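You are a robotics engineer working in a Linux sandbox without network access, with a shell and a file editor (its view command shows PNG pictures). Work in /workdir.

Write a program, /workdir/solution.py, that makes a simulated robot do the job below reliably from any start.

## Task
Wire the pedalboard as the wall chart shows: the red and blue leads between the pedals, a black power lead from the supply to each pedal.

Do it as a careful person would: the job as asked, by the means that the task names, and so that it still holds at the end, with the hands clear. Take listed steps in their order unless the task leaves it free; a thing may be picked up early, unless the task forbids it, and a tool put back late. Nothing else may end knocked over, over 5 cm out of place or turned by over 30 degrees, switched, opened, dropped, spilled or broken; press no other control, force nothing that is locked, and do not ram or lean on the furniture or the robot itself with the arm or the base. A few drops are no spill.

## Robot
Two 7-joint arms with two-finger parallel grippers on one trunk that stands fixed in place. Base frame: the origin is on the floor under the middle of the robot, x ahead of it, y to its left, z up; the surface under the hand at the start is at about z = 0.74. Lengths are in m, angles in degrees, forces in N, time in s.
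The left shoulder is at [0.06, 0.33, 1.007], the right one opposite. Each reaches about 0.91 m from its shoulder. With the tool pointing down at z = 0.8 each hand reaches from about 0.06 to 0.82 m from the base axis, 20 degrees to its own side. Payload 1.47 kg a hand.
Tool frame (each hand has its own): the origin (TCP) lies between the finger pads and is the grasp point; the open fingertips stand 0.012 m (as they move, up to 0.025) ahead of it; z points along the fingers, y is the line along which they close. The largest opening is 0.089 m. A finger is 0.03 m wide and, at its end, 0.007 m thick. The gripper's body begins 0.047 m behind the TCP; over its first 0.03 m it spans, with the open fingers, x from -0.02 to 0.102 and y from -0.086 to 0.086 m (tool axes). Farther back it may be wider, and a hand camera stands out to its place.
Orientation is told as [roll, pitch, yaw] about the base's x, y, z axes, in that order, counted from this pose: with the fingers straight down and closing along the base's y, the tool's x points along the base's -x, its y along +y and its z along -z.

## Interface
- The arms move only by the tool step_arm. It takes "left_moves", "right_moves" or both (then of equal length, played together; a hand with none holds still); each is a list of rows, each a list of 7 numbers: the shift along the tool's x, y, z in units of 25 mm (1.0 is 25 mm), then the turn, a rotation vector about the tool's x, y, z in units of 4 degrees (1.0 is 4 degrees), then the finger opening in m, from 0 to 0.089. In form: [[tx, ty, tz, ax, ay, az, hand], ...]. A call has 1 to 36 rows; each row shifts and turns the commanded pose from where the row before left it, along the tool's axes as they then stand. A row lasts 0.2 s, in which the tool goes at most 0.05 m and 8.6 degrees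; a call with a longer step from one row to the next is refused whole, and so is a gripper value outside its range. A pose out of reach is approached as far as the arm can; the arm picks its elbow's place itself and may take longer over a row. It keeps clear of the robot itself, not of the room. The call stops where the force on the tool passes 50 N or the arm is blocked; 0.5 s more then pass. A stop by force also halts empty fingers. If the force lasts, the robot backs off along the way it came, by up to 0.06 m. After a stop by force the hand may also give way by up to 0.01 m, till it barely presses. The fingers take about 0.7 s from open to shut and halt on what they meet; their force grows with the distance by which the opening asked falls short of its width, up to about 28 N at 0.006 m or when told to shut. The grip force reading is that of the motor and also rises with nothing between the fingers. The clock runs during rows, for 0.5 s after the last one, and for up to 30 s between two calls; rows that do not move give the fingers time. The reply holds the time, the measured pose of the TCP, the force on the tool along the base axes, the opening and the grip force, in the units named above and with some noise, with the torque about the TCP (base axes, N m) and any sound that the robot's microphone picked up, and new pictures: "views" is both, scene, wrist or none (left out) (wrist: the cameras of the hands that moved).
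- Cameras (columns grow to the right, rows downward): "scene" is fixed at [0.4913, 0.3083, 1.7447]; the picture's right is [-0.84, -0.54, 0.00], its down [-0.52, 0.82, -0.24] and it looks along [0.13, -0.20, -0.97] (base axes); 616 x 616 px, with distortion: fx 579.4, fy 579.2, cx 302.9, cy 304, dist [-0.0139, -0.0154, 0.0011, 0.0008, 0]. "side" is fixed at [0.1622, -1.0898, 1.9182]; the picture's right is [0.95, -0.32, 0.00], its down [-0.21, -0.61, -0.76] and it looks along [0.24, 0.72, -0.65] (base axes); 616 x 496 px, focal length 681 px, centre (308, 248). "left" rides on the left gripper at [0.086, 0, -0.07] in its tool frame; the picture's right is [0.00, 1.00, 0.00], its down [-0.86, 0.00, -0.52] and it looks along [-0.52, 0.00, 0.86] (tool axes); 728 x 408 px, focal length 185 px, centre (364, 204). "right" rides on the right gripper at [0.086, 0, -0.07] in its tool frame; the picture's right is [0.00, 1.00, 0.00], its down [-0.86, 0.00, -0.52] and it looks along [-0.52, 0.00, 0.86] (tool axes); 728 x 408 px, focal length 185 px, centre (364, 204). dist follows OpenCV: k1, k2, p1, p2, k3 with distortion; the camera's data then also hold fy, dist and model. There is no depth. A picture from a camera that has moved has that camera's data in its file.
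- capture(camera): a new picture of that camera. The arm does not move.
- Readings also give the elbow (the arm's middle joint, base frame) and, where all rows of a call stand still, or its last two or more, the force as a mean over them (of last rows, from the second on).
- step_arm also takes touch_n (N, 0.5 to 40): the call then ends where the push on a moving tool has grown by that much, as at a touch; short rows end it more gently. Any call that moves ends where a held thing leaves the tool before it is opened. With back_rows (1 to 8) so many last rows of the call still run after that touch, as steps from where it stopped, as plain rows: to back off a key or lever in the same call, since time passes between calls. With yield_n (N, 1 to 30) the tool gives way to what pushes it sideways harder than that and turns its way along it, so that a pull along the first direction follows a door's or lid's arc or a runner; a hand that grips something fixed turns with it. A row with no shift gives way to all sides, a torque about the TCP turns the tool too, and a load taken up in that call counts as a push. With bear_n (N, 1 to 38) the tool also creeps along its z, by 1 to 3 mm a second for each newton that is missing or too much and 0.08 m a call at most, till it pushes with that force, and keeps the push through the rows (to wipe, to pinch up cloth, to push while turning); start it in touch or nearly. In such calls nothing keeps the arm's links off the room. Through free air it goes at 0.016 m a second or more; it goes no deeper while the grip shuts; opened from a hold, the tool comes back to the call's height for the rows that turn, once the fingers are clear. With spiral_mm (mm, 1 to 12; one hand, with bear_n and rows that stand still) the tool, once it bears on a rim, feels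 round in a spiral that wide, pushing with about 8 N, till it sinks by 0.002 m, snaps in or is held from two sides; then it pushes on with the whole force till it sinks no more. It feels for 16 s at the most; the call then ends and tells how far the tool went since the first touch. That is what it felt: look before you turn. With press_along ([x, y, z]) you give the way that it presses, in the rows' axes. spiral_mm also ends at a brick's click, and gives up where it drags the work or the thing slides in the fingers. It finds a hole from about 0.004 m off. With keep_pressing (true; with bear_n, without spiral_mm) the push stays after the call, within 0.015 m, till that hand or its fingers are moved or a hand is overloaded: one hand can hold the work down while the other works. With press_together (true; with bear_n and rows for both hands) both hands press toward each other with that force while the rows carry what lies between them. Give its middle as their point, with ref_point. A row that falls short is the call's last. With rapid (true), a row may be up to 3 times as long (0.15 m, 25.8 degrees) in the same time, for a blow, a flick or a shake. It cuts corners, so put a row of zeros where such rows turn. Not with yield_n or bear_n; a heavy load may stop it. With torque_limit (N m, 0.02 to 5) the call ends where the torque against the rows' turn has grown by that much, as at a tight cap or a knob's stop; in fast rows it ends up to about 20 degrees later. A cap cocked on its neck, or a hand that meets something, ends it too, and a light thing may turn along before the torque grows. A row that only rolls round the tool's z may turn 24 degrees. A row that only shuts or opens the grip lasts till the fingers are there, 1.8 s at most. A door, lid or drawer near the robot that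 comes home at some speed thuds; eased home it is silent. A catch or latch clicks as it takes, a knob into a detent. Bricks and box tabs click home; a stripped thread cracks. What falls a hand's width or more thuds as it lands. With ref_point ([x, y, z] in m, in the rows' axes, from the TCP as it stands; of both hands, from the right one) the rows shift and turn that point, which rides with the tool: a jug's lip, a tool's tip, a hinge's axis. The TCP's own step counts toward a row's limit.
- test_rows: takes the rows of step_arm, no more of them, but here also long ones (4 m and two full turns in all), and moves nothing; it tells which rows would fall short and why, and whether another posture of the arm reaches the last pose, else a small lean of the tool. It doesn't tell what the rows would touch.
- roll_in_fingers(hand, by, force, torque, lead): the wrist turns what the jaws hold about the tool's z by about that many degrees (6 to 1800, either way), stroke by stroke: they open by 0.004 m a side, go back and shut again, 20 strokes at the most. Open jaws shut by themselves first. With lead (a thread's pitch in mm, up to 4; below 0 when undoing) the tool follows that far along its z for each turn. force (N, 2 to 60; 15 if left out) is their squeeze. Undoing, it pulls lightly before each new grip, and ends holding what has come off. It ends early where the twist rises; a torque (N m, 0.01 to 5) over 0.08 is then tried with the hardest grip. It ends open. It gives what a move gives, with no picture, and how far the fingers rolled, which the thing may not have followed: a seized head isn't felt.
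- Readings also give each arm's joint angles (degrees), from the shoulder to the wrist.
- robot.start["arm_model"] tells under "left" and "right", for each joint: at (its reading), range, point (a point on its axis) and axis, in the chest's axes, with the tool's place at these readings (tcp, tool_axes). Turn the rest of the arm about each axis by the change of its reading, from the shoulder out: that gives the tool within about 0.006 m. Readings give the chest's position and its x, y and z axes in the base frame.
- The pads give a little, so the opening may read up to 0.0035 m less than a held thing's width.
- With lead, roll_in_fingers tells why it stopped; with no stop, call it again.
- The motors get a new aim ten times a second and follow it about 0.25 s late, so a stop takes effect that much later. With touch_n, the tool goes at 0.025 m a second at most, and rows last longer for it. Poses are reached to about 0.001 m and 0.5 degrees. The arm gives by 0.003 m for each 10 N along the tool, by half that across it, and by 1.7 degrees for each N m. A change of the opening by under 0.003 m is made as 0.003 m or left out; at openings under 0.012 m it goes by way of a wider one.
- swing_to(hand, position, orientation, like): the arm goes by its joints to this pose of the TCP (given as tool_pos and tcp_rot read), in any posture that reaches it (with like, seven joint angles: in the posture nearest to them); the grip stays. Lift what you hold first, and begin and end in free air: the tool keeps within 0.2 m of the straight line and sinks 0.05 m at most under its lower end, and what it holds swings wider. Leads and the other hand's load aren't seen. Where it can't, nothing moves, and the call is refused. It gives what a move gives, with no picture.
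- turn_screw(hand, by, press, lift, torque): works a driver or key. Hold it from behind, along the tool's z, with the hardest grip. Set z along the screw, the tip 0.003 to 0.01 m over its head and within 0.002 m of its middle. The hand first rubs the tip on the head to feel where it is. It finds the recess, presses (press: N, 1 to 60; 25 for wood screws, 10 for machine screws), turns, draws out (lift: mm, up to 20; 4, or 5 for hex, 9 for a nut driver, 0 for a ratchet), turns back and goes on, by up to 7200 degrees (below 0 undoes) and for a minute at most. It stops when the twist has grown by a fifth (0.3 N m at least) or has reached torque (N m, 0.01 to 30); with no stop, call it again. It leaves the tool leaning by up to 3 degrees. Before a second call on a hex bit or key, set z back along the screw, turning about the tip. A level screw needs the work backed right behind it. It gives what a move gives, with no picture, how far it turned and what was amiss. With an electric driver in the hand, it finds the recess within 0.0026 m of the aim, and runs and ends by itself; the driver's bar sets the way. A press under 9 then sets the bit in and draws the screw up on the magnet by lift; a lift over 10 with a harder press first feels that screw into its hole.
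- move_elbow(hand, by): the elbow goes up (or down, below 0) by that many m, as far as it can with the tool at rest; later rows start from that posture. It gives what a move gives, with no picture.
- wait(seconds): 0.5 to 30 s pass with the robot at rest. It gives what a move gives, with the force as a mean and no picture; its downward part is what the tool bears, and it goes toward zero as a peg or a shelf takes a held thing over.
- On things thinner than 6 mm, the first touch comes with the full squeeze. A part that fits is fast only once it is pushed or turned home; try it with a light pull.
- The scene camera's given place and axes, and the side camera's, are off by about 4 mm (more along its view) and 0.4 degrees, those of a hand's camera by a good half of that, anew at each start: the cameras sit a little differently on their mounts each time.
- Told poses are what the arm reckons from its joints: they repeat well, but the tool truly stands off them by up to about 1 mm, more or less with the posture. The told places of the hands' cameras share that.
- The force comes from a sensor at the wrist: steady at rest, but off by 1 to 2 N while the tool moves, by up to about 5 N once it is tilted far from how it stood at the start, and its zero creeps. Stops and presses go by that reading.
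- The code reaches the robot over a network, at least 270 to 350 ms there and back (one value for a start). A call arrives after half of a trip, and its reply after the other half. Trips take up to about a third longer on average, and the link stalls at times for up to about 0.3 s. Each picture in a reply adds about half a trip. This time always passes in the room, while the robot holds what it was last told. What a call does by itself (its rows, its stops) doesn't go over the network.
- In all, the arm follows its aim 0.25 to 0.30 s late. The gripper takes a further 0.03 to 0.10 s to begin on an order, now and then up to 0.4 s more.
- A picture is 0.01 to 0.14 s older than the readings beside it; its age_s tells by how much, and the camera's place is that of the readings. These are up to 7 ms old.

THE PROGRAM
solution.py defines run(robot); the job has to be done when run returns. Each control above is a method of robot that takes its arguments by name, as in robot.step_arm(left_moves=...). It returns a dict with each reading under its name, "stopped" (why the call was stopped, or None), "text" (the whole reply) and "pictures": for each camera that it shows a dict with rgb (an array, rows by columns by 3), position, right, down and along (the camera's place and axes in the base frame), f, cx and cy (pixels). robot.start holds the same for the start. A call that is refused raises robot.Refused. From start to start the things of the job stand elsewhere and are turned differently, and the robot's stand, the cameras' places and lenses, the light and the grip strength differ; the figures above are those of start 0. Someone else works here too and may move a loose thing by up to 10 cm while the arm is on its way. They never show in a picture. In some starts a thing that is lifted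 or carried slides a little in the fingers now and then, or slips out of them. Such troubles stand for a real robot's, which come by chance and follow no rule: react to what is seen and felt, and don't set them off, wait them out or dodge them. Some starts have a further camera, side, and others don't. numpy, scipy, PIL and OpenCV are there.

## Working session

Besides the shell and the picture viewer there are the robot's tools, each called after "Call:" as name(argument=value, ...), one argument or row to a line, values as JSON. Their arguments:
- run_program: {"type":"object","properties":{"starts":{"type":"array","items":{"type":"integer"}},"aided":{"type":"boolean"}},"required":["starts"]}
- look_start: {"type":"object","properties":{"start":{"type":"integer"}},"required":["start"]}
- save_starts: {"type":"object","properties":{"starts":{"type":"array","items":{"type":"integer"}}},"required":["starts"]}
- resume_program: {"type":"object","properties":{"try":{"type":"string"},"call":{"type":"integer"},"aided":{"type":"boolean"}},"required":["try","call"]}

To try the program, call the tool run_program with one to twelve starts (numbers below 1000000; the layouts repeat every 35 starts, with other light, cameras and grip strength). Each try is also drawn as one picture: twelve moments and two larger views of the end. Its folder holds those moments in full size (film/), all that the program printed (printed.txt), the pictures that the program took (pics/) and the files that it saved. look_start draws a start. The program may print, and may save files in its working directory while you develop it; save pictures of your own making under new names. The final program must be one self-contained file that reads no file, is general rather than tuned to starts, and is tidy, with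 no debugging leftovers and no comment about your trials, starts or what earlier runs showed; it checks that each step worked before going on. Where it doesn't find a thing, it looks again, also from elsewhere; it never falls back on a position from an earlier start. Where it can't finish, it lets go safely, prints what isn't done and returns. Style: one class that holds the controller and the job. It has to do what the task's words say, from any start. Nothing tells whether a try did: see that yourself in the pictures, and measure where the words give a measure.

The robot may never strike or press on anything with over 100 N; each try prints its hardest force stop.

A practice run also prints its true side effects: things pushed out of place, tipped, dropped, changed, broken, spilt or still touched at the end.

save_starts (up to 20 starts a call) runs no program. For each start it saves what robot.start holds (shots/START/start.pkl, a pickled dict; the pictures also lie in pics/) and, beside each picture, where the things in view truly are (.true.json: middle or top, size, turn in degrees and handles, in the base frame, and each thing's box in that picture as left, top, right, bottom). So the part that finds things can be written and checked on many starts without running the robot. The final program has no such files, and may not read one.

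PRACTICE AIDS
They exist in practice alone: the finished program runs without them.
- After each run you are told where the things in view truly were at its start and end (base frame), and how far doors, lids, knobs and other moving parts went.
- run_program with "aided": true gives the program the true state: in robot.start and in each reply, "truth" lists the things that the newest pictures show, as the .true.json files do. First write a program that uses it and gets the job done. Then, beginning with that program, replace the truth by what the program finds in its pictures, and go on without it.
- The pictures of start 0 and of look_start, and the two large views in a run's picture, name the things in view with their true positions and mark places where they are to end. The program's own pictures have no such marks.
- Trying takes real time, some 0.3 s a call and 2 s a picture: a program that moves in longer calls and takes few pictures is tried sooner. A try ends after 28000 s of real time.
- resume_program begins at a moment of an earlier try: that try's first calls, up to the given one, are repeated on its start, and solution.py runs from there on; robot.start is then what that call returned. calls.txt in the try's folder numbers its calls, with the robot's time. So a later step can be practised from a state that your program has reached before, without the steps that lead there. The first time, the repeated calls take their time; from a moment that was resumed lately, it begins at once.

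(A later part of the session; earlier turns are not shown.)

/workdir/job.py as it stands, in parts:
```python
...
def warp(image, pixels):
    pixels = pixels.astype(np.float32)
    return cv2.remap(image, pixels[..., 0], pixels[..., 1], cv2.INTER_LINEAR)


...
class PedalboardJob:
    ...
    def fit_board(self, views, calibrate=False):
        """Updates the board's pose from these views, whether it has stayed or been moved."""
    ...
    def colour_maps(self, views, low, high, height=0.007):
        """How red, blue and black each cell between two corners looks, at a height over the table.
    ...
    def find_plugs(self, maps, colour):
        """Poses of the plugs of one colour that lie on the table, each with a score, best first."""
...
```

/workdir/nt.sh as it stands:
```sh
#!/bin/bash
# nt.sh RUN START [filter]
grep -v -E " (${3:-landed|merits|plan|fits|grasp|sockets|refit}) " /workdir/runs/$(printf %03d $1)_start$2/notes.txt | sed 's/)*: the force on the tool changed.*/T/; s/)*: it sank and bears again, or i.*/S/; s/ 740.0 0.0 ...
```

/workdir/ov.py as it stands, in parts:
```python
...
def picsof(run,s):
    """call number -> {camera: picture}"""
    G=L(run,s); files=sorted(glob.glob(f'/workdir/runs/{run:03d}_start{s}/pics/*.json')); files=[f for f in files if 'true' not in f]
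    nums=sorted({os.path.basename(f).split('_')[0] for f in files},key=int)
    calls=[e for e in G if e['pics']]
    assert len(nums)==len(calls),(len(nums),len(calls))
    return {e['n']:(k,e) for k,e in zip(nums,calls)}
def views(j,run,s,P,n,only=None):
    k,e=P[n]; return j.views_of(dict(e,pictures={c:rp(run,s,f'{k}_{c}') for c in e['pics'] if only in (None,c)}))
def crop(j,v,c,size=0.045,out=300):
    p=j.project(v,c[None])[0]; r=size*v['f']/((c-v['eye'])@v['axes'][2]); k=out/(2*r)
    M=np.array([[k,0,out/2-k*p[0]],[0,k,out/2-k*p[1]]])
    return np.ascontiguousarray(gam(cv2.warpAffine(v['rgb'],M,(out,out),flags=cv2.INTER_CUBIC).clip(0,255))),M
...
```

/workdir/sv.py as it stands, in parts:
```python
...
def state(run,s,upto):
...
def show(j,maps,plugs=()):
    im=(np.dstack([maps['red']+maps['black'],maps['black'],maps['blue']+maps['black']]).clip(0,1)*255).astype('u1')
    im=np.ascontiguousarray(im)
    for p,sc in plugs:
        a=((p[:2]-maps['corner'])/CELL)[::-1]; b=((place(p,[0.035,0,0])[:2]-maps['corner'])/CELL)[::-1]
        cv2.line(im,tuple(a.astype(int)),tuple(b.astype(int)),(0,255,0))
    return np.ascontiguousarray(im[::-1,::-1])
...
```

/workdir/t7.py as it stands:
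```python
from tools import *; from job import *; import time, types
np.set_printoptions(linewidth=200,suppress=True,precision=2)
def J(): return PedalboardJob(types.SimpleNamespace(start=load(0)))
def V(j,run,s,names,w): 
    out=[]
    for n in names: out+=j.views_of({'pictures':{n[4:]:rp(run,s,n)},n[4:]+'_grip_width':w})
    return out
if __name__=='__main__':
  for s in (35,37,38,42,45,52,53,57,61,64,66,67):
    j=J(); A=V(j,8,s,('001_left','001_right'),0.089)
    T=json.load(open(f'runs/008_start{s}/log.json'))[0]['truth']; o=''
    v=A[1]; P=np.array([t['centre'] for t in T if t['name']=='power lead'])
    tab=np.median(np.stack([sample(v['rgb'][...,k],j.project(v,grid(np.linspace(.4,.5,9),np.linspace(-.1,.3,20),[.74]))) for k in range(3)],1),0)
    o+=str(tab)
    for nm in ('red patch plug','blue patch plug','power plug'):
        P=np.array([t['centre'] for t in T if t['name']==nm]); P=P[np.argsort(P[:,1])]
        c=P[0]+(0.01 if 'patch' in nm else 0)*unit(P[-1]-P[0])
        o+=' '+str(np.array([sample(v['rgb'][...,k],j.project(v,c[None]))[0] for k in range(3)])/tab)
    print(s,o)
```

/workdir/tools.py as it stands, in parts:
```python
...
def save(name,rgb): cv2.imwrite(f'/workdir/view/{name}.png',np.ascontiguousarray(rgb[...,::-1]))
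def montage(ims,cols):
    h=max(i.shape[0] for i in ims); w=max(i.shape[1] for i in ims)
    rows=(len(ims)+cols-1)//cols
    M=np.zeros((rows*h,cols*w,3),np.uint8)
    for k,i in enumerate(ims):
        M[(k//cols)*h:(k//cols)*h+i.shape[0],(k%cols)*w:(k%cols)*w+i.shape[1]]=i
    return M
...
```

Call:
run_program(
  starts=[178,179,180,181,184,186,187,189],
)

```text
start 178: the program ran to its end; ended at 534 s after 201 calls; force stops 0; side effects: none; picture: runs/023_start178/film.png
truly, at the start (base frame, m): red patch lead middle [0.637, 0.273, 0.744]; red patch plug middle [0.637, 0.381, 0.747], turned -2.0 degrees; red patch plug middle [0.637, 0.165, 0.747], turned -5.0 degrees; blue patch lead middle [0.637, -0.07, 0.744]; blue patch plug middle [0.648, 0.037, 0.747], turned -8.0 degrees; blue patch plug middle [0.626, -0.178, 0.747], turned -11.0 degrees; power lead middle [0.559, 0.057, 0.742]; power plug middle [0.584, 0.312, 0.746], turned -6.0 degrees; power plug middle [0.532, -0.197, 0.746], turned 174.0 degrees; power lead middle [0.536, 0.124, 0.742]; power plug middle [0.549, 0.379, 0.746], turned -3.0 degrees; power plug middle [0.522, -0.131, 0.746], turned 177.0 degrees; power lead middle [0.453, 0.163, 0.742]; power plug middle [0.454, 0.418, 0.746], turned -1.0 degrees; power plug middle [0.449, -0.093, 0.746], turned 179.0 degrees; polishing cloth middle [0.647, -0.315, 0.752], its own corners [[0.598, -0.215, 0.742], [0.542, -0.39, 0.741], [0.746, -0.408, 0.741], [0.739, -0.222, 0.741]], 44% lying open
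truly, at the end (base frame, m): red patch lead middle [0.629, 0.198, 0.777]; red patch plug middle [0.697, 0.185, 0.782], turned 80.0 degrees; red patch plug middle [0.691, 0.237, 0.782], turned -95.0 degrees; blue patch lead middle [0.644, 0.082, 0.777]; blue patch plug middle [0.706, 0.12, 0.782], turned 90.0 degrees; blue patch plug middle [0.712, 0.069, 0.782], turned -81.0 degrees; power lead middle [0.624, 0.062, 0.758]; power plug middle [0.678, 0.269, 0.782], turned -82.0 degrees; power plug middle [0.729, -0.121, 0.782], turned -85.0 degrees; power lead middle [0.588, 0.012, 0.759]; power plug middle [0.693, 0.152, 0.782], turned -84.0 degrees; power plug middle [0.724, -0.088, 0.782], turned -82.0 degrees; power lead middle [0.584, -0.028, 0.76]; power plug middle [0.709, 0.035, 0.782], turned -82.0 degrees; power plug middle [0.72, -0.054, 0.782], turned -82.0 degrees; polishing cloth middle [0.647, -0.315, 0.752], its own corners [[0.598, -0.215, 0.742], [0.542, -0.39, 0.741], [0.746, -0.408, 0.741], [0.739, -0.222, 0.741]], 44% lying open
All ten plugs are home.
time 533.5

start 179: the program ran to its end; ended at 515 s after 206 calls; force stops 0; side effects: none; picture: runs/023_start179/film.png
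truly, at the start (base frame, m): red patch lead middle [0.534, 0.32, 0.744]; red patch plug middle [0.526, 0.428, 0.747], turned 2.0 degrees; red patch plug middle [0.543, 0.212, 0.747], turned 0.0 degrees; blue patch lead middle [0.546, -0.069, 0.744]; blue patch plug middle [0.548, 0.039, 0.747], turned -3.0 degrees; blue patch plug middle [0.544, -0.177, 0.747], turned -7.0 degrees; power lead middle [0.472, 0.169, 0.742]; power plug middle [0.476, 0.425, 0.746], turned -1.0 degrees; power plug middle [0.467, -0.087, 0.746], turned 179.0 degrees; power lead middle [0.497, 0.099, 0.742]; power plug middle [0.505, 0.354, 0.746], turned -2.0 degrees; power plug middle [0.488, -0.157, 0.746], turned 178.0 degrees; power lead middle [0.401, 0.019, 0.742]; power plug middle [0.39, 0.275, 0.746], turned 2.0 degrees; power plug middle [0.409, -0.237, 0.746], turned -178.0 degrees; pedalboard middle [0.672, 0.08, 0.778], turned -93.0 degrees
truly, at the end (base frame, m): red patch lead middle [0.545, 0.202, 0.777]; red patch plug middle [0.611, 0.177, 0.782], turned 87.0 degrees; red patch plug middle [0.614, 0.23, 0.782], turned 90.0 degrees; blue patch lead middle [0.54, 0.084, 0.777]; blue patch plug middle [0.608, 0.112, 0.782], turned -87.0 degrees; blue patch plug middle [0.605, 0.06, 0.782], turned -93.0 degrees; power lead middle [0.473, 0.025, 0.758]; power plug middle [0.601, 0.145, 0.782], turned -93.0 degrees; power plug middle [0.589, -0.097, 0.782], turned -86.0 degrees; power lead middle [0.518, 0.069, 0.757]; power plug middle [0.607, 0.263, 0.782], turned -92.0 degrees; power plug middle [0.587, -0.13, 0.782], turned 108.0 degrees; power lead middle [0.462, -0.021, 0.76]; power plug middle [0.595, 0.027, 0.782], turned -96.0 degrees; power plug middle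 [0.59, -0.063, 0.782], turned -56.0 degrees; polishing cloth middle [0.548, -0.315, 0.752], its own corners [[0.498, -0.215, 0.742], [0.442, -0.389, 0.741], [0.646, -0.408, 0.741], [0.639, -0.222, 0.741]], 44% lying open
All ten plugs are home.
time 514.9

start 180: the program ran to its end; ended at 537 s after 207 calls; force stops 0; side effects: none; picture: runs/023_start180/film.png
truly, at the start (base frame, m): red patch lead middle [0.59, 0.307, 0.744]; red patch plug middle [0.598, 0.415, 0.747], turned -6.0 degrees; red patch plug middle [0.583, 0.199, 0.747], turned -9.0 degrees; blue patch lead middle [0.586, -0.026, 0.744]; blue patch plug middle [0.59, 0.082, 0.747], turned -4.0 degrees; blue patch plug middle [0.583, -0.134, 0.747], turned -7.0 degrees; power lead middle [0.53, 0.118, 0.742]; power plug middle [0.526, 0.373, 0.746], turned 1.0 degrees; power plug middle [0.533, -0.138, 0.746], turned -179.0 degrees; power lead middle [0.494, 0.116, 0.742]; power plug middle [0.491, 0.372, 0.746], turned 0.0 degrees; power plug middle [0.493, -0.14, 0.746], turned -180.0 degrees; power lead middle [0.44, 0.179, 0.742]; power plug middle [0.438, 0.434, 0.746], turned 0.0 degrees; power plug middle [0.438, -0.077, 0.746], turned 180.0 degrees; pedalboard middle [0.721, 0.171, 0.778], turned -90.0 degrees
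truly, at the end (base frame, m): red patch lead middle [0.59, 0.286, 0.777]; red patch plug middle [0.657, 0.265, 0.782], turned 90.0 degrees; red patch plug middle [0.656, 0.318, 0.782], turned -97.0 degrees; blue patch lead middle [0.591, 0.167, 0.777]; blue patch plug middle [0.657, 0.2, 0.782], turned -89.0 degrees; blue patch plug middle [0.657, 0.147, 0.782], turned -90.0 degrees; power lead middle [0.569, 0.152, 0.757]; power plug middle [0.648, 0.35, 0.782], turned -89.0 degrees; power plug middle [0.65, -0.043, 0.782], turned -92.0 degrees; power lead middle [0.528, 0.103, 0.758]; power plug middle [0.649, 0.232, 0.782], turned -89.0 degrees; power plug middle [0.65, -0.01, 0.782], turned -89.0 degrees; power lead middle [0.519, 0.059, 0.76]; power plug middle [0.649, 0.114, 0.783], turned -95.0 degrees; power plug middle [0.65, 0.024, 0.782], turned -91.0 degrees; polishing cloth middle [0.598, -0.315, 0.752], its own corners [[0.548, -0.215, 0.742], [0.492, -0.389, 0.741], [0.696, -0.408, 0.741], [0.689, -0.222, 0.741]], 44% lying open
All ten plugs are home.
time 537.1

start 181: the program ran to its end; ended at 530 s after 203 calls; force stops 0; side effects: none; picture: runs/023_start181/film.png
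truly, at the start (base frame, m): red patch lead middle [0.615, 0.268, 0.744]; red patch plug middle [0.624, 0.375, 0.747], turned -7.0 degrees; red patch plug middle [0.607, 0.16, 0.747], turned -10.0 degrees; blue patch lead middle [0.624, -0.054, 0.744]; blue patch plug middle [0.623, 0.054, 0.747], turned -1.0 degrees; blue patch plug middle [0.626, -0.162, 0.747], turned -5.0 degrees; power lead middle [0.572, 0.057, 0.742]; power plug middle [0.589, 0.312, 0.746], turned -4.0 degrees; power plug middle [0.551, -0.198, 0.746], turned 176.0 degrees; power lead middle [0.532, 0.157, 0.742]; power plug middle [0.538, 0.413, 0.746], turned -2.0 degrees; power plug middle [0.524, -0.099, 0.746], turned 178.0 degrees; power lead middle [0.479, 0.023, 0.742]; power plug middle [0.478, 0.279, 0.746], turned 0.0 degrees; power plug middle [0.477, -0.233, 0.746], turned 180.0 degrees
truly, at the end (base frame, m): red patch lead middle [0.621, 0.266, 0.777]; red patch plug middle [0.687, 0.242, 0.782], turned 88.0 degrees; red patch plug middle [0.689, 0.294, 0.782], turned 91.0 degrees; blue patch lead middle [0.617, 0.148, 0.777]; blue patch plug middle [0.684, 0.176, 0.782], turned -88.0 degrees; blue patch plug middle [0.682, 0.124, 0.782], turned -92.0 degrees; power lead middle [0.594, 0.133, 0.757]; power plug middle [0.682, 0.327, 0.782], turned -90.0 degrees; power plug middle [0.666, -0.066, 0.782], turned -96.0 degrees; power lead middle [0.551, 0.087, 0.757]; power plug middle [0.677, 0.209, 0.782], turned -91.0 degrees; power plug middle [0.668, -0.032, 0.782], turned 89.0 degrees; power lead middle [0.54, 0.04, 0.759]; power plug middle [0.673, 0.091, 0.782], turned -88.0 degrees; power plug middle [0.669, 0.002, 0.782], turned -92.0 degrees; polishing cloth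 middle [0.647, -0.315, 0.752], its own corners [[0.598, -0.215, 0.742], [0.542, -0.39, 0.741], [0.746, -0.408, 0.741], [0.739, -0.222, 0.741]], 44% lying open
All ten plugs are home.
time 530.2

start 184: the program ran to its end; ended at 595 s after 229 calls; force stops 0; side effects: none; picture: runs/023_start184/film.png
truly, at the start (base frame, m): red patch lead middle [0.608, 0.29, 0.744]; red patch plug middle [0.607, 0.398, 0.747], turned -2.0 degrees; red patch plug middle [0.608, 0.182, 0.747], turned -5.0 degrees; blue patch lead middle [0.589, 0.032, 0.744]; blue patch plug middle [0.572, 0.139, 0.747], turned 6.0 degrees; blue patch plug middle [0.605, -0.075, 0.747], turned 3.0 degrees; power lead middle [0.53, 0.137, 0.742]; power plug middle [0.524, 0.393, 0.746], turned 1.0 degrees; power plug middle [0.533, -0.119, 0.746], turned -179.0 degrees; power lead middle [0.482, 0.126, 0.742]; power plug middle [0.475, 0.381, 0.746], turned 1.0 degrees; power plug middle [0.487, -0.13, 0.746], turned -179.0 degrees; power lead middle [0.442, 0.044, 0.742]; power plug middle [0.413, 0.298, 0.746], turned 6.0 degrees; power plug middle [0.467, -0.211, 0.746], turned -174.0 degrees; polishing cloth middle [0.598, -0.315, 0.752], its own corners [[0.548, -0.215, 0.742], [0.492, -0.389, 0.741], [0.696, -0.408, 0.741], [0.689, -0.222, 0.741]], 44% lying open
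truly, at the end (base frame, m): red patch lead middle [0.598, 0.218, 0.777]; red patch plug middle [0.666, 0.201, 0.782], turned 93.0 degrees; red patch plug middle [0.663, 0.253, 0.782], turned 95.0 degrees; blue patch lead middle [0.605, 0.1, 0.777]; blue patch plug middle [0.669, 0.135, 0.782], turned -86.0 degrees; blue patch plug middle [0.672, 0.083, 0.782], turned -87.0 degrees; power lead middle [0.545, 0.034, 0.758]; power plug middle [0.659, 0.168, 0.782], turned -85.0 degrees; power plug middle [0.672, -0.074, 0.782], turned 88.0 degrees; power lead middle [0.585, 0.084, 0.757]; power plug middle [0.653, 0.285, 0.782], turned -86.0 degrees; power plug middle [0.674, -0.108, 0.782], turned 144.0 degrees; power lead middle [0.537, -0.009, 0.76]; power plug middle [0.666, 0.05, 0.782], turned -90.0 degrees; power plug middle [0.67, -0.04, 0.782], turned -83.0 degrees; polishing cloth middle [0.598, -0.315, 0.752], its own corners [[0.548, -0.215, 0.742], [0.492, -0.389, 0.741], [0.696, -0.408, 0.741], [0.689, -0.222, 0.741]], 44% lying open
All ten plugs are home.
time 594.5

start 186: the program ran to its end; ended at 627 s after 245 calls; force stops 0; side effects: none; picture: runs/023_start186/film.png
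truly, at the start (base frame, m): red patch lead middle [0.562, 0.265, 0.744]; red patch plug middle [0.566, 0.373, 0.747], turned -4.0 degrees; red patch plug middle [0.558, 0.157, 0.747], turned -8.0 degrees; blue patch lead middle [0.582, -0.042, 0.744]; blue patch plug middle [0.582, 0.066, 0.747], turned -2.0 degrees; blue patch plug middle [0.582, -0.15, 0.747], turned -6.0 degrees; power lead middle [0.579, 0.161, 0.742]; power plug middle [0.61, 0.415, 0.746], turned -7.0 degrees; power plug middle [0.545, -0.093, 0.746], turned 173.0 degrees; power lead middle [0.471, 0.048, 0.742]; power plug middle [0.459, 0.304, 0.746], turned 2.0 degrees; power plug middle [0.48, -0.207, 0.746], turned -178.0 degrees; power lead middle [0.393, 0.141, 0.742]; power plug middle [0.393, 0.397, 0.746], turned 0.0 degrees; power plug middle [0.391, -0.115, 0.746], turned 180.0 degrees; polishing cloth middle [0.598, -0.315, 0.752], its own corners [[0.548, -0.215, 0.742], [0.492, -0.389, 0.741], [0.696, -0.408, 0.741], [0.689, -0.222, 0.741]], 44% lying open
truly, at the end (base frame, m): red patch lead middle [0.593, 0.232, 0.777]; red patch plug middle [0.657, 0.204, 0.782], turned 84.0 degrees; red patch plug middle [0.663, 0.256, 0.782], turned 85.0 degrees; blue patch lead middle [0.58, 0.115, 0.777]; blue patch plug middle [0.649, 0.138, 0.782], turned 78.0 degrees; blue patch plug middle [0.643, 0.086, 0.782], turned -97.0 degrees; power lead middle [0.556, 0.102, 0.757]; power plug middle [0.658, 0.289, 0.782], turned -96.0 degrees; power plug middle [0.613, -0.102, 0.782], turned -99.0 degrees; power lead middle [0.509, 0.061, 0.758]; power plug middle [0.645, 0.172, 0.782], turned -95.0 degrees; power plug middle [0.617, -0.068, 0.782], turned 86.0 degrees; power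 lead middle [0.495, 0.016, 0.759]; power plug middle [0.631, 0.055, 0.782], turned -95.0 degrees; power plug middle [0.621, -0.035, 0.782], turned 28.0 degrees; polishing cloth middle [0.598, -0.315, 0.752], its own corners [[0.548, -0.215, 0.742], [0.492, -0.389, 0.741], [0.696, -0.408, 0.741], [0.689, -0.222, 0.741]], 44% lying open
Setback: the black plug is no longer there
All ten plugs are home.
time 626.6

start 187: the program ran to its end; ended at 743 s after 283 calls; force stops 0; side effects: none; picture: runs/023_start187/film.png
truly, at the start (base frame, m): red patch lead middle [0.57, 0.275, 0.744]; red patch plug middle [0.57, 0.383, 0.747], turned -2.0 degrees; red patch plug middle [0.57, 0.167, 0.747], turned -5.0 degrees; blue patch lead middle [0.616, -0.076, 0.744]; blue patch plug middle [0.593, 0.029, 0.747], turned 16.0 degrees; blue patch plug middle [0.64, -0.182, 0.747], turned 10.0 degrees; power lead middle [0.524, 0.185, 0.742]; power plug middle [0.524, 0.441, 0.746], turned 0.0 degrees; power plug middle [0.521, -0.071, 0.746], turned 180.0 degrees; power lead middle [0.593, 0.072, 0.742]; power plug middle [0.625, 0.325, 0.746], turned -7.0 degrees; power plug middle [0.56, -0.182, 0.746], turned 173.0 degrees; power lead middle [0.464, 0.102, 0.742]; power plug middle [0.418, 0.354, 0.746], turned 10.0 degrees; power plug middle [0.508, -0.15, 0.746], turned -170.0 degrees; polishing cloth middle [0.597, -0.315, 0.752], its own corners [[0.548, -0.215, 0.742], [0.492, -0.39, 0.741], [0.696, -0.408, 0.741], [0.689, -0.222, 0.741]], 44% lying open
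truly, at the end (base frame, m): red patch lead middle [0.601, 0.239, 0.778]; red patch plug middle [0.669, 0.225, 0.782], turned 96.0 degrees; red patch plug middle [0.664, 0.277, 0.782], turned 97.0 degrees; blue patch lead middle [0.613, 0.122, 0.777]; blue patch plug middle [0.676, 0.16, 0.782], turned -27.0 degrees; blue patch plug middle [0.681, 0.108, 0.782], turned -84.0 degrees; power lead middle [0.561, 0.051, 0.757]; power plug middle [0.664, 0.192, 0.781], turned -82.0 degrees; power plug middle [0.689, -0.049, 0.782], turned -86.0 degrees; power lead middle [0.581, -0.002, 0.758]; power plug middle [0.686, -0.015, 0.782], turned 98.0 degrees; power plug middle [0.693, -0.083, 0.782], turned -90.0 degrees; power lead middle [0.58, 0.14, 0.764]; power plug middle [0.677, 0.075, 0.782], turned -83.0 degrees; power plug middle [0.652, 0.309, 0.782], turned -86.0 degrees; polishing cloth middle [0.597, -0.315, 0.752], its own corners [[0.548, -0.215, 0.742], [0.492, -0.39, 0.741], [0.696, -0.408, 0.741], [0.689, -0.222, 0.741]], 44% lying open
Setback: the fingers landed on something beside the black plug
Setback: the black plug slipped out of the fingers
Setback: the fingers landed on something beside the black plug
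All ten plugs are home.
time 742.8

start 189: the program ran to its end; ended at 614 s after 248 calls; force stops 0; side effects: none; picture: runs/023_start189/film.png
truly, at the start (base frame, m): red patch lead middle [0.597, 0.269, 0.744]; red patch plug middle [0.583, 0.376, 0.747], turned 5.0 degrees; red patch plug middle [0.611, 0.162, 0.747], turned 2.0 degrees; blue patch lead middle [0.599, -0.036, 0.744]; blue patch plug middle [0.612, 0.071, 0.747], turned -9.0 degrees; blue patch plug middle [0.587, -0.143, 0.747], turned -13.0 degrees; power lead middle [0.506, 0.07, 0.742]; power plug middle [0.518, 0.325, 0.746], turned -3.0 degrees; power plug middle [0.49, -0.185, 0.746], turned 176.0 degrees; power lead middle [0.485, 0.142, 0.745]; power plug middle [0.475, 0.395, 0.746], turned 1.0 degrees; power plug middle [0.573, -0.085, 0.746], turned -133.0 degrees; power lead middle [0.424, 0.069, 0.742]; power plug middle [0.397, 0.323, 0.746], turned 6.0 degrees; power plug middle [0.448, -0.186, 0.746], turned -174.0 degrees; polishing cloth middle [0.597, -0.315, 0.752], its own corners [[0.548, -0.215, 0.742], [0.492, -0.39, 0.741], [0.696, -0.408, 0.741], [0.689, -0.222, 0.741]], 44% lying open
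truly, at the end (base frame, m): red patch lead middle [0.624, 0.207, 0.777]; red patch plug middle [0.691, 0.186, 0.782], turned -88.0 degrees; red patch plug middle [0.689, 0.239, 0.782], turned -91.0 degrees; blue patch lead middle [0.626, 0.088, 0.777]; blue patch plug middle [0.692, 0.121, 0.782], turned -88.0 degrees; blue patch plug middle [0.693, 0.068, 0.782], turned -89.0 degrees; power lead middle [0.563, 0.026, 0.758]; power plug middle [0.683, 0.154, 0.782], turned -89.0 degrees; power plug middle [0.687, -0.088, 0.782], turned -74.0 degrees; power lead middle [0.608, 0.075, 0.759]; power plug middle [0.681, 0.271, 0.782], turned 91.0 degrees; power plug middle [0.688, -0.122, 0.782], turned 89.0 degrees; power lead middle [0.555, -0.021, 0.759]; power plug middle [0.685, 0.036, 0.782], turned -89.0 degrees; power plug middle [0.686, -0.054, 0.782], turned 74.0 degrees; polishing cloth middle [0.597, -0.315, 0.752], its own corners [[0.548, -0.215, 0.742], [0.492, -0.39, 0.741], [0.696, -0.408, 0.741], [0.689, -0.222, 0.741]], 44% lying open
Setback: the plug did not snap into tuner OUT
Setback: the plug did not snap into compressor IN
All ten plugs are home.
time 613.5
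```

```bash
cd /workdir; ./nt.sh 23 187 'sockets|refit' | sed -n '/socket tuner 9V/,$p' | sed 's/np.float32//g' | head -70
```

```text
111 t=267 socket tuner 9V
111 t=267 merits (522 -72) 0.73 (507 -147) 0.76 (522 431) 0.62 (308 -303) 0.60 (417 356) 0.51 (623 328) 3.08 (420 -432) 0.91 (558 -27) 0.90
111 t=267 plan [623.4 328.0 746.0 0.0 0.0 90.0] left [ 0. 0. 180.] True
114 t=277 fits [623.4 328.0 746.0 0.0 0.0 90.0] [633.5 348.3 746.0 0.0 0.0 72.0] 0.6179724
116 t=280 landed [631.7 342.6 766.5 0.0 0.0 252.0] [1.2 -0.2 52.3 0.0 -0.1 -0.2]
117 t=282 SETBACK the fingers landed on something beside the black plug
121 t=291 socket tuner 9V
121 t=291 merits (522 -71) 0.81 (507 -146) 0.60 (522 433) 0.75 (418 353) 0.31 (600 143) 0.55
121 t=291 pull [522.4 -71.0 746.0 0.0 0.0 282.0] [509.2 -17.6 746.0 0.0 0.0 -75.0] left [(0.06), (0.06), (0.07), np.floa
124 t=302 pulling [-0.1 -0.2 -0.7 0.2 -0.1 0.1]
125 t=303 pulling 0.0028
127 t=308 pulled [0.3 0.1 10.4 0.2 -0.1 0.1] 0.0028
132 t=320 socket tuner 9V
132 t=320 merits (508 -147) 1.69 (507 -3) 1.88 (532 479) -2.04 (420 355) 1.34 (622 323) 2.31 (450 163) 0.97 (421 -432) 1.02 (441 257) 0.88 (444 190) 0
132 t=320 plan [622.7 323.5 746.0 0.0 0.0 90.0] left [ 0. 0. 180.] True
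135 t=329 fits [622.7 323.5 746.0 0.0 0.0 90.0] [625.6 324.7 746.0 -12.0 0.0 72.0] 0.59258115
137 t=335 landed [619.1 320.6 769.2 12.0 0.0 252.0] [-0.4 -0.2 -0.1 0.1 0.0 0.2]
138 t=336 grasp [625.6 324.7 746.0 -12.0 0.0 72.0] 0.0115
141 t=343 at [-4.5 -0.3 -0.4] [-0.6 -0.5 -0.8] T
142 t=356 at [ 3.4 -1.4 4.1] [-0.3 -0.2 0.2] : the held thing left the tool; 
145 t=360 SETBACK the black plug slipped out of the fingers
149 t=369 socket tuner 9V
149 t=369 merits (507 -5) 1.49 (509 -148) 1.52 (533 481) -2.51 (419 356) 1.13 (308 -302) 0.53 (546 482) -2.82 (419 -434) 0.90 (449 166) 0.82
149 t=369 plan [509.4 -149.0 746.0 0.0 0.0 288.0] left [ 0. 0. 180.] True
152 t=378 fits [509.4 -149.0 746.0 0.0 0.0 288.0] [507.2 -146.8 746.0 0.0 0.0 288.0] 0.5785001
154 t=384 landed [505.4 -141.1 766.5 0.0 0.0 108.0] [-0.7 -0.7 0.8 -0.1 0.1 0.2]
155 t=385 grasp [507.2 -146.8 746.0 0.0 0.0 288.0] 0.0121
158 t=393 at [-1.7 -0.1 -0.1] [-0.7 -0.1 0. ] T
159 t=411 at [ 4.3 -0.2 0.5] [-5.3 -0.6 -5.7] 
161 t=413 at [11.5 0.3 0.5] [-12.6 -0.4 0.4] snap 
167 t=424 socket supply 2
167 t=424 plan [508.1 -3.5 746.0 0.0 0.0 288.0] right [ 0. 0. 180.] True
170 t=433 fits [508.1 -3.5 746.0 0.0 0.0 288.0] [506.4 -2.5 746.0 0.0 0.0 282.0] 0.6321317
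172 t=439 landed [505.1 3.3 766.5 0.0 0.0 -258.0] [-0.9 1.1 0.6 0.1 -0.1 -0.2]
173 t=440 grasp [506.4 -2.5 746.0 0.0 0.0 282.0] 0.0121
176 t=449 at [-1.8 0.4 0.1] [-0.7 -0.4 -0.2] T
177 t=458 at [ 2.5 -0. -0.8] [-0.6 0.5 -1.8] S
179 t=460 at [ 8.9 -0.2 -0.9] [-14.1 -5.8 5.3] snap 
186 t=473 socket compressor 9V
186 t=473 merits (517 373) 3.10 (420 368) 0.89 (558 17) 1.18 (618 344) 2.40 (420 -432) 1.03 (517 219) 0.58 (570 -2) 0.97 (550 35) 0.85
186 t=473 plan [517.8 373.0 746.0 0.0 0.0 84.0] left [ 0. 0. 180.] True
189 t=481 fits [517.8 373.0 746.0 0.0 0.0 84.0] [517.4 372.5 746.0 0.0 0.0 84.0] 0.7844484
191 t=487 landed [516.8 366.6 766.5 0.0 0.0 264.0] [0.3 -0.4 0.9 0.1 0.0 0.0]
192 t=488 grasp [517.4 372.5 746.0 0.0 0.0 84.0] 0.0115
195 t=496 at [-1.3 0.5 -0. ] [-1.5 0.3 -0.1] T
196 t=514 at [ 3.9 0.3 -2.3] [-5.5 -1.4 -2.1] 
198 t=516 at [ 8.5 0.4 -2. ] [-16.6 -3. 3.1] snap 
205 t=529 socket supply 1
205 t=529 plan [618.0 343.0 746.0 0.0 0.0 66.0] left [0. 0. 0.] False
208 t=538 fits [618.0 343.0 746.0 0.0 0.0 66.0] [615.3 342.4 746.0 -4.0 0.0 54.0] 0.6869994
210 t=544 landed [610.6 338.4 767.1 -4.0 0.0 54.0] [-0.3 -0.9 0.8 -0.0 0.2 -0.2]
211 t=545 grasp [615.3 342.4 746.0 -4.0 0.0 54.0] 0.0121
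219 t=567 socket supply 1
219 t=567 plan [544.9 -56.0 746.0 0.0 0.0 324.0] right [ 0. 0. 180.] True
222 t=576 fits [544.9 -56.0 746.0 0.0 0.0 324.0] [553.5 -60.1 746.0 0.0 0.0 324.0] 0.33785594
224 t=582 landed [548.7 -56.6 766.5 0.0 0.0 -216.0] [0.8 -0.4 11.6 0.0 -0.1 -0.1]
225 t=584 SETBACK the fingers landed on something beside the black plug
229 t=592 socket supply 1
229 t=592 pull [520.8 -45.5 746.0 0.0 0.0 234.0] [550.4 0.7 746.0 0.0 0.0 -114.0] right [(0.06), (0.06), (0.07), np.floa
232 t=602 pulling [0.5 -0.5 -0.3 -0.2 0.1 0.1]
233 t=603 pulling 0.0028
235 t=609 pulled [-0.2 0.1 10.0 0.0 0.0 0.1] 0.0028
241 t=620 socket supply 1
241 t=620 plan [552.9 1.0 746.0 0.0 0.0 6.0] right [ 0. 0. 180.] True
244 t=629 fits [552.9 1.0 746.0 0.0 0.0 6.0] [552.9 0.8 746.0 0.0 0.0 6.0] 0.7296997
246 t=635 landed [547.0 0.2 766.5 0.0 0.0 -174.0] [0.3 -0.0 0.6 -0.1 -0.2 -0.1]
247 t=636 grasp [552.9 0.8 746.0 0.0 0.0 6.0] 0.0121
250 t=643 at [ 2.1 -0.8 -0. ] [ 1.5 0.1 -1. ] T
251 t=660 at [ 6.2 -1.4 0.5] [-8.2 -0.4 -2.6] 
253 t=662 at [11.8 -1.7 0.6] [-9. -1.1 -2.4] 
```

```bash
cd /workdir && cat > t29.py <<'E'
from sv import *
run,s=23,187; ims=[]
for n in (111,121,149):
    j,P=state(run,s,n+1); V=views(j,run,s,P,n-1)+views(j,run,s,P,n); j.fit_board(V[:2])
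    maps=j.colour_maps(V,(0.5,0.2),(0.72,0.46)); F=j.find_plugs(maps,'black'); print(n,j.board,[(np.round(p[[0,1,5]]*[1e3,1e3,1]).tolist(),round(float(sc),2)) for p,sc in F])
    ims.append(cv2.resize(show(j,maps,F),(360,300)))
    ims+=[cv2.resize(crop(j,v,np.array([0.625,0.326,0.746]),0.08,300)[0],(300,300)) for v in V if v['name']=='left']
j,P=state(run,s,114); V=views(j,run,s,P,113)+views(j,run,s,P,114); j.fit_board(views(j,run,s,P,110))
maps=j.colour_maps(V,(0.5,0.2),(0.72,0.46)); F=j.find_plugs(maps,'black'); print([(np.round(p[[0,1,5]]*[1e3,1e3,1]).tolist(),round(float(sc),2)) for p,sc in F])
ims.append(cv2.resize(show(j,maps,F),(360,300))); ims+=[crop(j,v,np.array([0.625,0.326,0.746]),0.08,300)[0] for v in V]
save('a',montage(ims,3))
E
python t29.py
```

```text
111 [0.74 0.14 0.74 0.   0.   5.36] [([522.0, 431.0, 78.0], 0.79), ([623.0, 328.0, 90.0], 0.51)]
121 [0.74 0.14 0.74 0.   0.   5.23] [([522.0, 432.0, 78.0], 0.81), ([623.0, 320.0, 78.0], 0.28)]
149 [0.74 0.14 0.74 0.   0.   5.26] []
[([526.0, 436.0, 72.0], 0.85), ([629.0, 335.0, 78.0], 0.62), ([515.0, 408.0, 240.0], 0.45), ([620.0, 310.0, 246.0], 0.3), ([518.0, 395.0, 276.0], 0.28), ([510.0, 382.0, 240.0], 0.25), ([617.0, 228.0, 270.0], 0.24)]
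```

View /workdir/view/a.png

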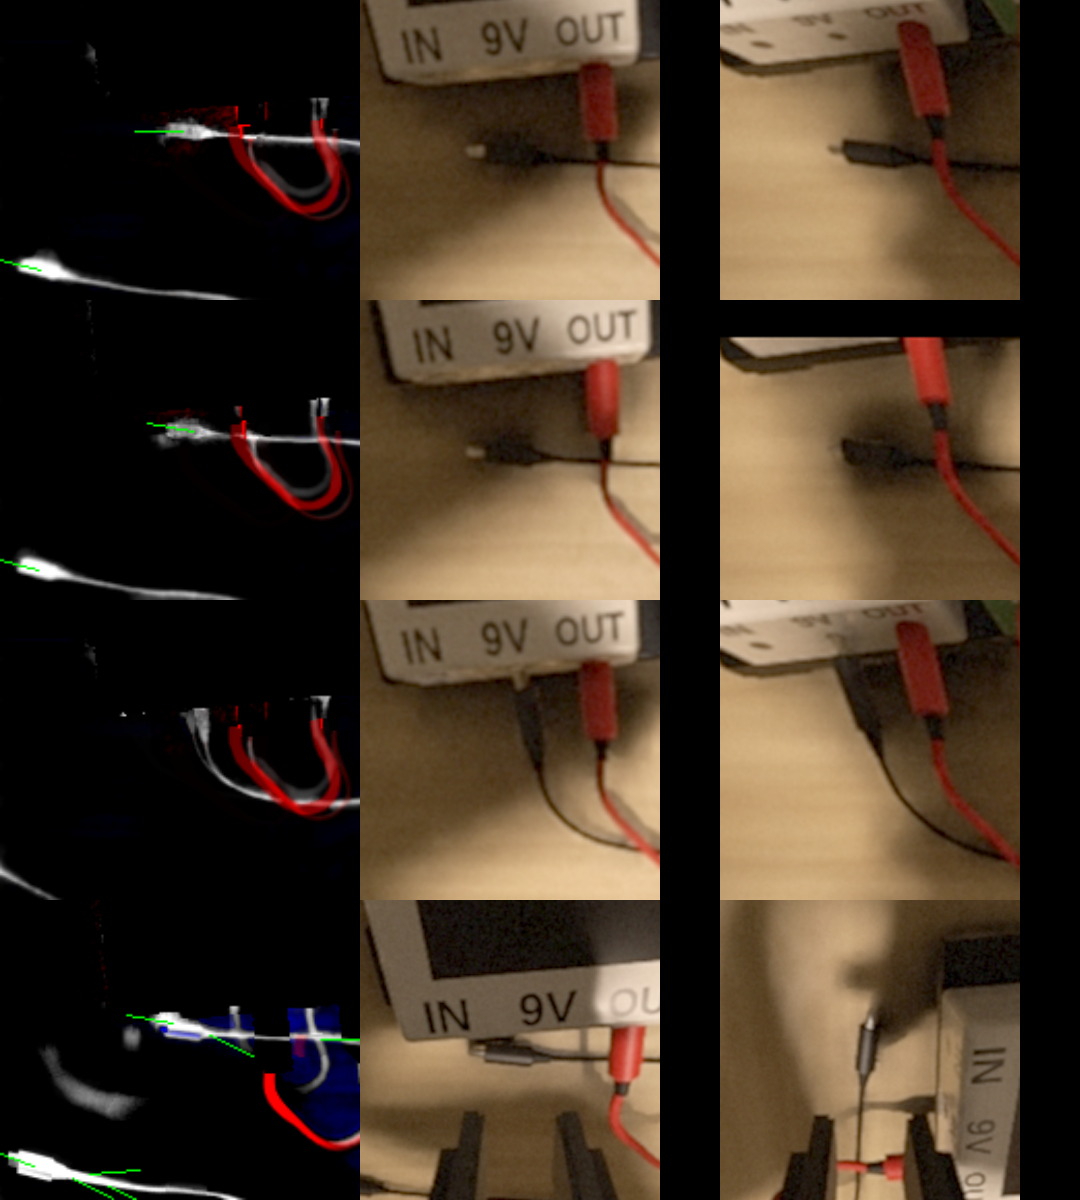

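```bash
cd /workdir && cat > mer.py <<'E'
import glob,re,sys
for f in sorted(glob.glob('runs/0*_start*/notes.txt')):
    if int(f[5:8])<int(sys.argv[1]): continue
    o=[]
    for l in open(f):
        if ' merits ' in l:
            m=sorted((float(x) for x in re.findall(r'\) (-?\d+\.\d+)',l)),reverse=True); o.append('/'.join('%.1f'%x for x in m[:2]))
    print(f[5:17],*o)
E
python mer.py 21; ./nt.sh 23 186 'sockets|refit|at|landed|grasp|merits' | sed -n '/socket supply 3/,$p' ; ./nt.sh 23 184 'sockets|refit|at|landed|grasp|merits|fits' | sed -n '1,/socket supply 3/p'; ./nt.sh 23 189 'landed|grasp|merits|plan' | sed -n '1,/socket compressor OUT/p'
```

```text
021_start117 2.8/1.7 3.3/1.5 3.5/1.0 3.4/2.5
021_start121 3.2/2.0 3.2/2.1 3.2/2.1 3.3/1.5 3.2/2.4 3.2/2.1 3.3/2.5 2.5/2.4 2.9/2.6 2.6/2.4 2.4/2.3 2.9/2.6 2.5/1.0
021_start126 3.1/1.1 3.0/1.6 3.2/1.5
021_start131 3.5/0.8 3.4/1.2 3.3/1.4
022_start121 3.1/1.8 3.1/1.6 3.4/1.3 2.1/1.2 3.4/1.5 3.2/1.1
022_start131 3.4/0.9 3.4/1.1 3.3/1.0
022_start152 3.1/1.0 3.1/0.9 2.5/1.3 2.4/1.1 2.4/2.1 2.3/1.5 2.3/1.2 2.4/1.0 3.5/2.2 3.5/2.5 3.0/2.1
022_start167 2.5/1.2 3.4/2.1 3.5/1.0
023_start178 3.6/1.2 3.4/1.1 3.2/1.0
023_start179 2.8/1.0 3.3/1.2 2.9/0.9
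023_start180 3.2/0.9 3.3/0.8 3.4/1.0
023_start181 2.4/1.6 3.6/0.8 3.4/0.9
023_start184 2.4/2.2 2.9/2.0 3.3/0.9 3.1/1.0
023_start186 3.2/1.0 3.2/1.3 3.3/0.5
023_start187 3.1/0.9 0.8/0.8 2.3/1.9 1.5/1.5 3.1/2.4 2.2/1.1
023_start189 2.8/1.0 3.5/1.0 3.5/1.1
121 t=300 socket supply 3
121 t=300 plan [546.9 -93.5 746.0 0.0 0.0 264.0] right [ 0. 0. 180.] True
124 t=310 fits [546.9 -93.5 746.0 0.0 0.0 264.0] [545.6 -93.0 746.0 0.0 0.0 264.0] 0.75025314
140 t=353 socket tuner 9V
140 t=353 plan [599.6 344.5 746.0 0.0 0.0 84.0] left [ 0. 0. 180.] True
143 t=362 fits [599.6 344.5 746.0 0.0 0.0 84.0] [599.7 343.0 746.0 0.0 0.0 72.0] 0.6679347
159 t=402 socket supply 2
159 t=402 plan [481.7 -206.0 746.0 0.0 0.0 270.0] right [ 0. 0. 180.] True
162 t=411 fits [481.7 -206.0 746.0 0.0 0.0 270.0] [481.9 -203.0 746.0 0.0 0.0 276.0] 0.66754276
178 t=448 socket compressor 9V
178 t=448 plan [463.5 310.0 746.0 0.0 0.0 96.0] left [ 0. 0. 180.] True
181 t=456 fits [463.5 310.0 746.0 0.0 0.0 96.0] [462.1 308.5 746.0 0.0 0.0 96.0] 0.76176083
197 t=494 socket supply 1
197 t=494 plan [543.8 -53.0 746.0 0.0 0.0 294.0] right [ 0. 0. 180.] True
201 t=504 SETBACK the black plug is no longer there
205 t=513 socket supply 1
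205 t=513 plan [395.1 -114.5 746.0 0.0 0.0 270.0] right [ 0. 0. 180.] True
208 t=521 fits [395.1 -114.5 746.0 0.0 0.0 270.0] [393.6 -111.5 746.0 0.0 0.0 270.0] 0.7065296
224 t=564 socket overdrive 9V
224 t=564 plan [393.3 356.5 746.0 0.0 0.0 90.0] left [ 0. 0. 180.] True
227 t=574 fits [393.3 356.5 746.0 0.0 0.0 90.0] [393.3 355.0 746.0 0.0 0.0 90.0] 0.7050916
5 t=19 calibrated [728.7 111.3 2.5] [(409, 0.57, 1.0, -4.0), (421, 0.58, 1.0, -4.0)] [2.2 0.6 1.0 -0.0 0.0 -0.0] [-0.2 1.8 0.1]
9 t=33 socket tuner OUT
9 t=33 plan [607.7 191.5 747.0 0.0 0.0 270.0] left [ 0. 0. 180.] True
32 t=85 socket compressor IN
32 t=85 plan [465.6 193.0 747.0 0.0 0.0 210.0] left [ 0. 0. 180.] True
58 t=137 socket compressor OUT
58 t=137 plan [572.6 127.0 747.0 0.0 0.0 96.0] left [ 0. 0. 180.] True
80 t=182 socket overdrive IN
80 t=182 plan [467.2 83.5 747.0 0.0 0.0 198.0] left [ 0. 0. 180.] True
100 t=228 socket supply 3
5 t=19 calibrated [718.6 96.2 4.9] [(437, 0.6, 3.0, 2.0), (436, 0.6, 3.0, 2.0)] [-0.1 -0.0 0.9 -0.0 -0.0 0.0] [2.8 -1.4 -1.8 0.0 -0.0 0.0]
9 t=32 sockets [722.1 96.4 4.7] [(123, 0.48, 4.0, 0.0), (123, 0.48, 3.0, 0.0)]
9 t=32 socket tuner OUT
12 t=40 fits [609.6 170.5 747.0 0.0 0.0 276.0] [608.1 172.0 747.0 0.0 0.0 276.0] 0.91340894
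16 t=54 refit [719.1 96.0 4.9] [-3.4 -0.7 0.2] [(54, 0.68, -3.0, -0.0), (54, 0.68, -3.0, -0.0)]
18 t=59 at [10.8 1.1 0. ] [ 1.6 1. -0.8] T
20 t=61 at [10.6 1. -0.1] [ 1.4 1.5 -0.1] T
22 t=64 at [30.1 1.9 -2.8] [-11.2 2.6 0. ] 
23 t=65 at [30.1 2. -2.6] [-0.5 3.2 0.5] 
25 t=67 at [35.8 2.4 -2.6] [-14.8 2. 3.5] 
26 t=68 at [35.9 2.7 -2.5] [-0.7 2.9 0.5] 
28 t=70 at [41.5 3.1 -2.7] [-15.2 2. 4.6] 
30 t=73 at [40.2 3.2 -2.5] [-4.6 1.8 1.8] T
32 t=77 SETBACK the plug did not snap into tuner OUT
36 t=84 sockets [734.9 96.6 2.6] 15/0.99 [(51, 0.23, 11.0, 1.0), (83, 0.38, 16.0, 1.0)]
36 t=84 socket tuner OUT
38 t=89 refit [732.7 95.9 2.0] [-0.5 0.7 -0.7] [(54, 0.71, -2.0, -1.0), (54, 0.71, -2.0, -1.0)]
42 t=98 at [15.4 0.5 0.4] [-3.3 2.5 1.9] 
44 t=100 at [31.3 0.4 -0.9] [-9.9 2.9 1.9] snap 
51 t=111 sockets [737.4 95.8 1.5] 5/0.91 [(110, 0.43, 5.0, -0.0), (106, 0.42, 5.0, -0.0)]
51 t=111 socket compressor IN
54 t=121 fits [468.9 182.5 747.0 0.0 0.0 210.0] [471.9 184.0 748.8 0.0 7.5 210.0] 0.9606416
58 t=134 refit [734.2 96.3 1.6] [-3.4 0.2 0.1] [(63, 0.72, -3.0, 0.0), (63, 0.72, -3.0, 0.0)]
60 t=138 at [ 2.7 -0. -0.8] [-0.5 -0.2 -1.5] T
61 t=150 at [17.8 -0.4 0.7] [-3.1 0.1 -1.1] S
63 t=152 at [17.8 0.2 -0.3] [ 0.5 0.3 -0.9] T
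65 t=154 at [28.7 0.8 -1.4] [-18.2 2.1 6.8] 
66 t=155 at [28.8 0.8 -1.4] [ 0.4 0.6 -0.1] 
68 t=158 at [34.4 1.3 -1.6] [-20.4 2.1 11. ] 
69 t=159 at [34.5 1.5 -1.6] [-2.9 1.7 0.7] 
71 t=161 at [39.4 1.9 -1.9] [-18.5 1.9 5.8] 
73 t=163 at [39.6 2. -1.8] [-0.8 0.5 0.8] T
75 t=167 SETBACK the plug did not snap into compressor IN
79 t=175 sockets [751.1 94.8 -0.8] 7/0.76 15/0.93 [(58, 0.23, 9.0, -0.0), (79, 0.34, 17.0, -1.0)]
79 t=175 socket compressor IN
81 t=180 refit [747.2 95.5 -0.7] [-4.2 0.3 0.1] [(66, 0.76, -4.0, 1.0), (65, 0.75, -4.0, 1.0)]
85 t=189 at [17.8 0.3 -0.1] [ 1. 1.2 -2.2] 
87 t=191 at [30.1 0.4 -1.3] [-14.2 2. 2. ] snap 
93 t=205 sockets [750.9 95.2 -0.8] 5/0.90 4/0.76 [(117, 0.5, 4.0, -0.0), (113, 0.48, 4.0, -0.0)]
93 t=205 socket compressor OUT
```

```bash
cd /workdir && cat > t30.py <<'E'
import numpy as np
mu,W=0.8,27.5
C=np.array([[x,y] for x in(-.06,.06) for y in(-.248,.248)])
def loads(N,p): return N*(0.25+C[:,0]*p[0]/(4*.06**2)+C[:,1]*p[1]/(4*.248**2))
def fmax(y,yh,N,muf,down=5):
    n=(W/4+loads(N,(-.03,yh))+loads(down,(-.06,y))).clip(0)
    X,Y=np.meshgrid(np.linspace(-.2,.2,81),np.r_[np.linspace(-.6,.6,241),-5,5]); d=abs(Y-y)+1e-9
    D=sum(mu*k*np.hypot(X-c[0],Y-c[1]) for k,c in zip(n,C))+muf*N*np.hypot(X+.03,Y-yh)
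    return (D/d).min()
for y in (.178,.145,.093,.027,-.025,-.216):
    print(y,'free %.1f'%fmax(y,0,0,0),*['| yh %.2f: %.1f %.1f'%(yh,fmax(y,yh,30,0),fmax(y,yh,30,.6)) for yh in (-.145,-.2)])
E
python t30.py; cat > t31.py <<'E'
from ov import *
j=J(); P=picsof(23,189); ks=list(P)
v=views(j,23,189,P,ks[1],'right')[0]; w=views(j,23,189,P,ks[2],'right')[0]
save('a',montage([crop(j,v,np.array([0.73,-0.03,0.8]),0.16,520)[0],crop(j,w,np.array([0.73,-0.03,0.8]),0.16,520)[0]],2))
E
python t31.py
```

```text
0.178 free 18.3 | yh -0.14: 26.0 30.5 | yh -0.20: 23.3 25.5
0.145 free 19.5 | yh -0.14: 27.9 32.8 | yh -0.20: 24.9 27.4
0.093 free 21.7 | yh -0.14: 31.6 37.3 | yh -0.20: 28.2 31.1
0.027 free 25.0 | yh -0.14: 38.0 45.3 | yh -0.20: 33.9 37.6
-0.025 free 25.1 | yh -0.14: 44.4 54.5 | yh -0.20: 40.0 45.4
-0.216 free 17.2 | yh -0.14: 37.6 52.9 | yh -0.20: 40.1 57.5
```

View /workdir/view/a.png

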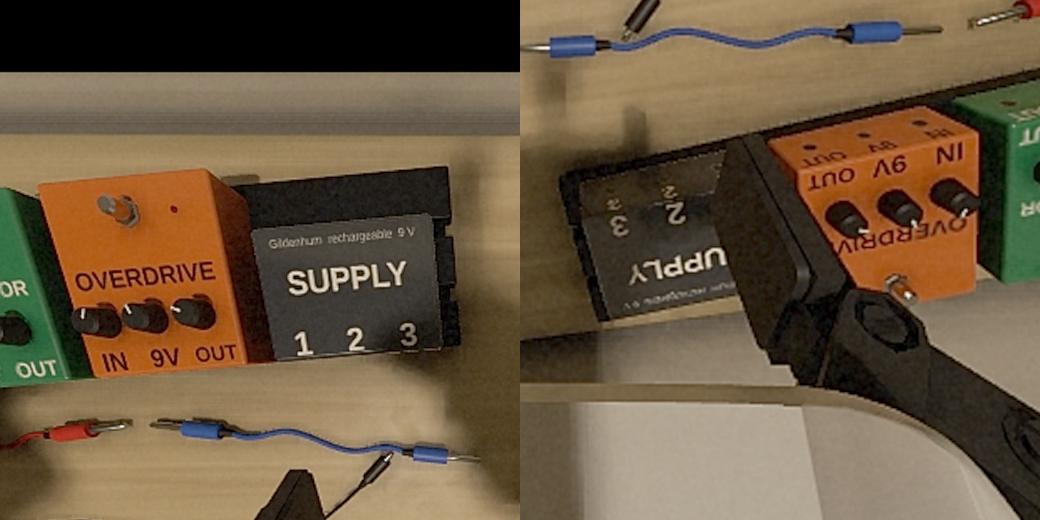

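```bash
cd /workdir && ./nt.sh 23 184 'sockets|refit|at|landed|grasp|fits' | sed -n '/socket supply 3/,/socket supply 2/p'; grep -h merits runs/023_start184/notes.txt | head -2; grep -h -E "merits" runs/023_start181/notes.txt | head -1; python sv.py 23 184 100:black 119:black
```

```text
100 t=228 socket supply 3
100 t=228 plan [487.7 -128.0 746.0 0.0 0.0 270.0] right [ 0. 0. 180.] True
119 t=288 socket tuner 9V
119 t=288 merits (533 -120) 1.31 (469 -211) 0.75 (523 388) 2.42 (416 298) 0.63 (478 313) 2.20 (295 -314) 0.37 (419 -434) 0.96 (361 130) 0.36
119 t=288 plan [523.1 388.0 746.0 0.0 0.0 78.0] left [0. 0. 0.] False
133 t=326 socket tuner 9V
133 t=326 merits (538 -138) 1.22 (467 -209) 1.46 (478 308) 2.87 (518 304) 2.00 (415 298) 1.34 (361 173) 0.38 (497 137) 0.56
133 t=326 plan [478.0 308.5 746.0 0.0 0.0 90.0] left [ 0. 0. 180.] True
152 t=374 socket supply 2
119 t=288 merits (533 -120) 1.31 (469 -211) 0.75 (523 388) 2.42 (416 298) 0.63 (478 313) 2.20 (295 -314) 0.37 (419 -434) 0.96 (361 130) 0.36
133 t=326 merits (538 -138) 1.22 (467 -209) 1.46 (478 308) 2.87 (518 304) 2.00 (415 298) 1.34 (361 173) 0.38 (497 137) 0.56
108 t=263 merits (537 416) 1.65 (480 -232) 0.87 (479 278) 0.83 (525 -96) 1.19 (590 317) 2.35 (528 -31) 1.32 (515 31) 0.96 (516 8) 0.59
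100 [([477.0, 384.0, 90.0], 0.85), ([532.0, -120.0, 276.0], 0.84), ([468.0, -211.0, 276.0], 0.83), ([522.0, 387.0, 72.0], 0.83), ([487.0, -128.0, 270.0], 0.82), ([415.0, 296.0, 90.0], 0.67), ([417.0, -436.0, 192.0], 0.41), ([493.0, 241.0, 84.0], 0.35), ([490.0, 164.0, 270.0], 0.28), ([487.0, 205.0, 246.0], 0.22)]
119 [([533.0, -120.0, 276.0], 0.82), ([469.0, -211.0, 276.0], 0.79), ([523.0, 388.0, 78.0], 0.76), ([416.0, 298.0, 90.0], 0.66), ([295.0, -314.0, 18.0], 0.41), ([478.0, 313.0, 90.0], 0.4), ([419.0, -434.0, 186.0], 0.33), ([361.0, 132.0, 264.0], 0.29)]
```

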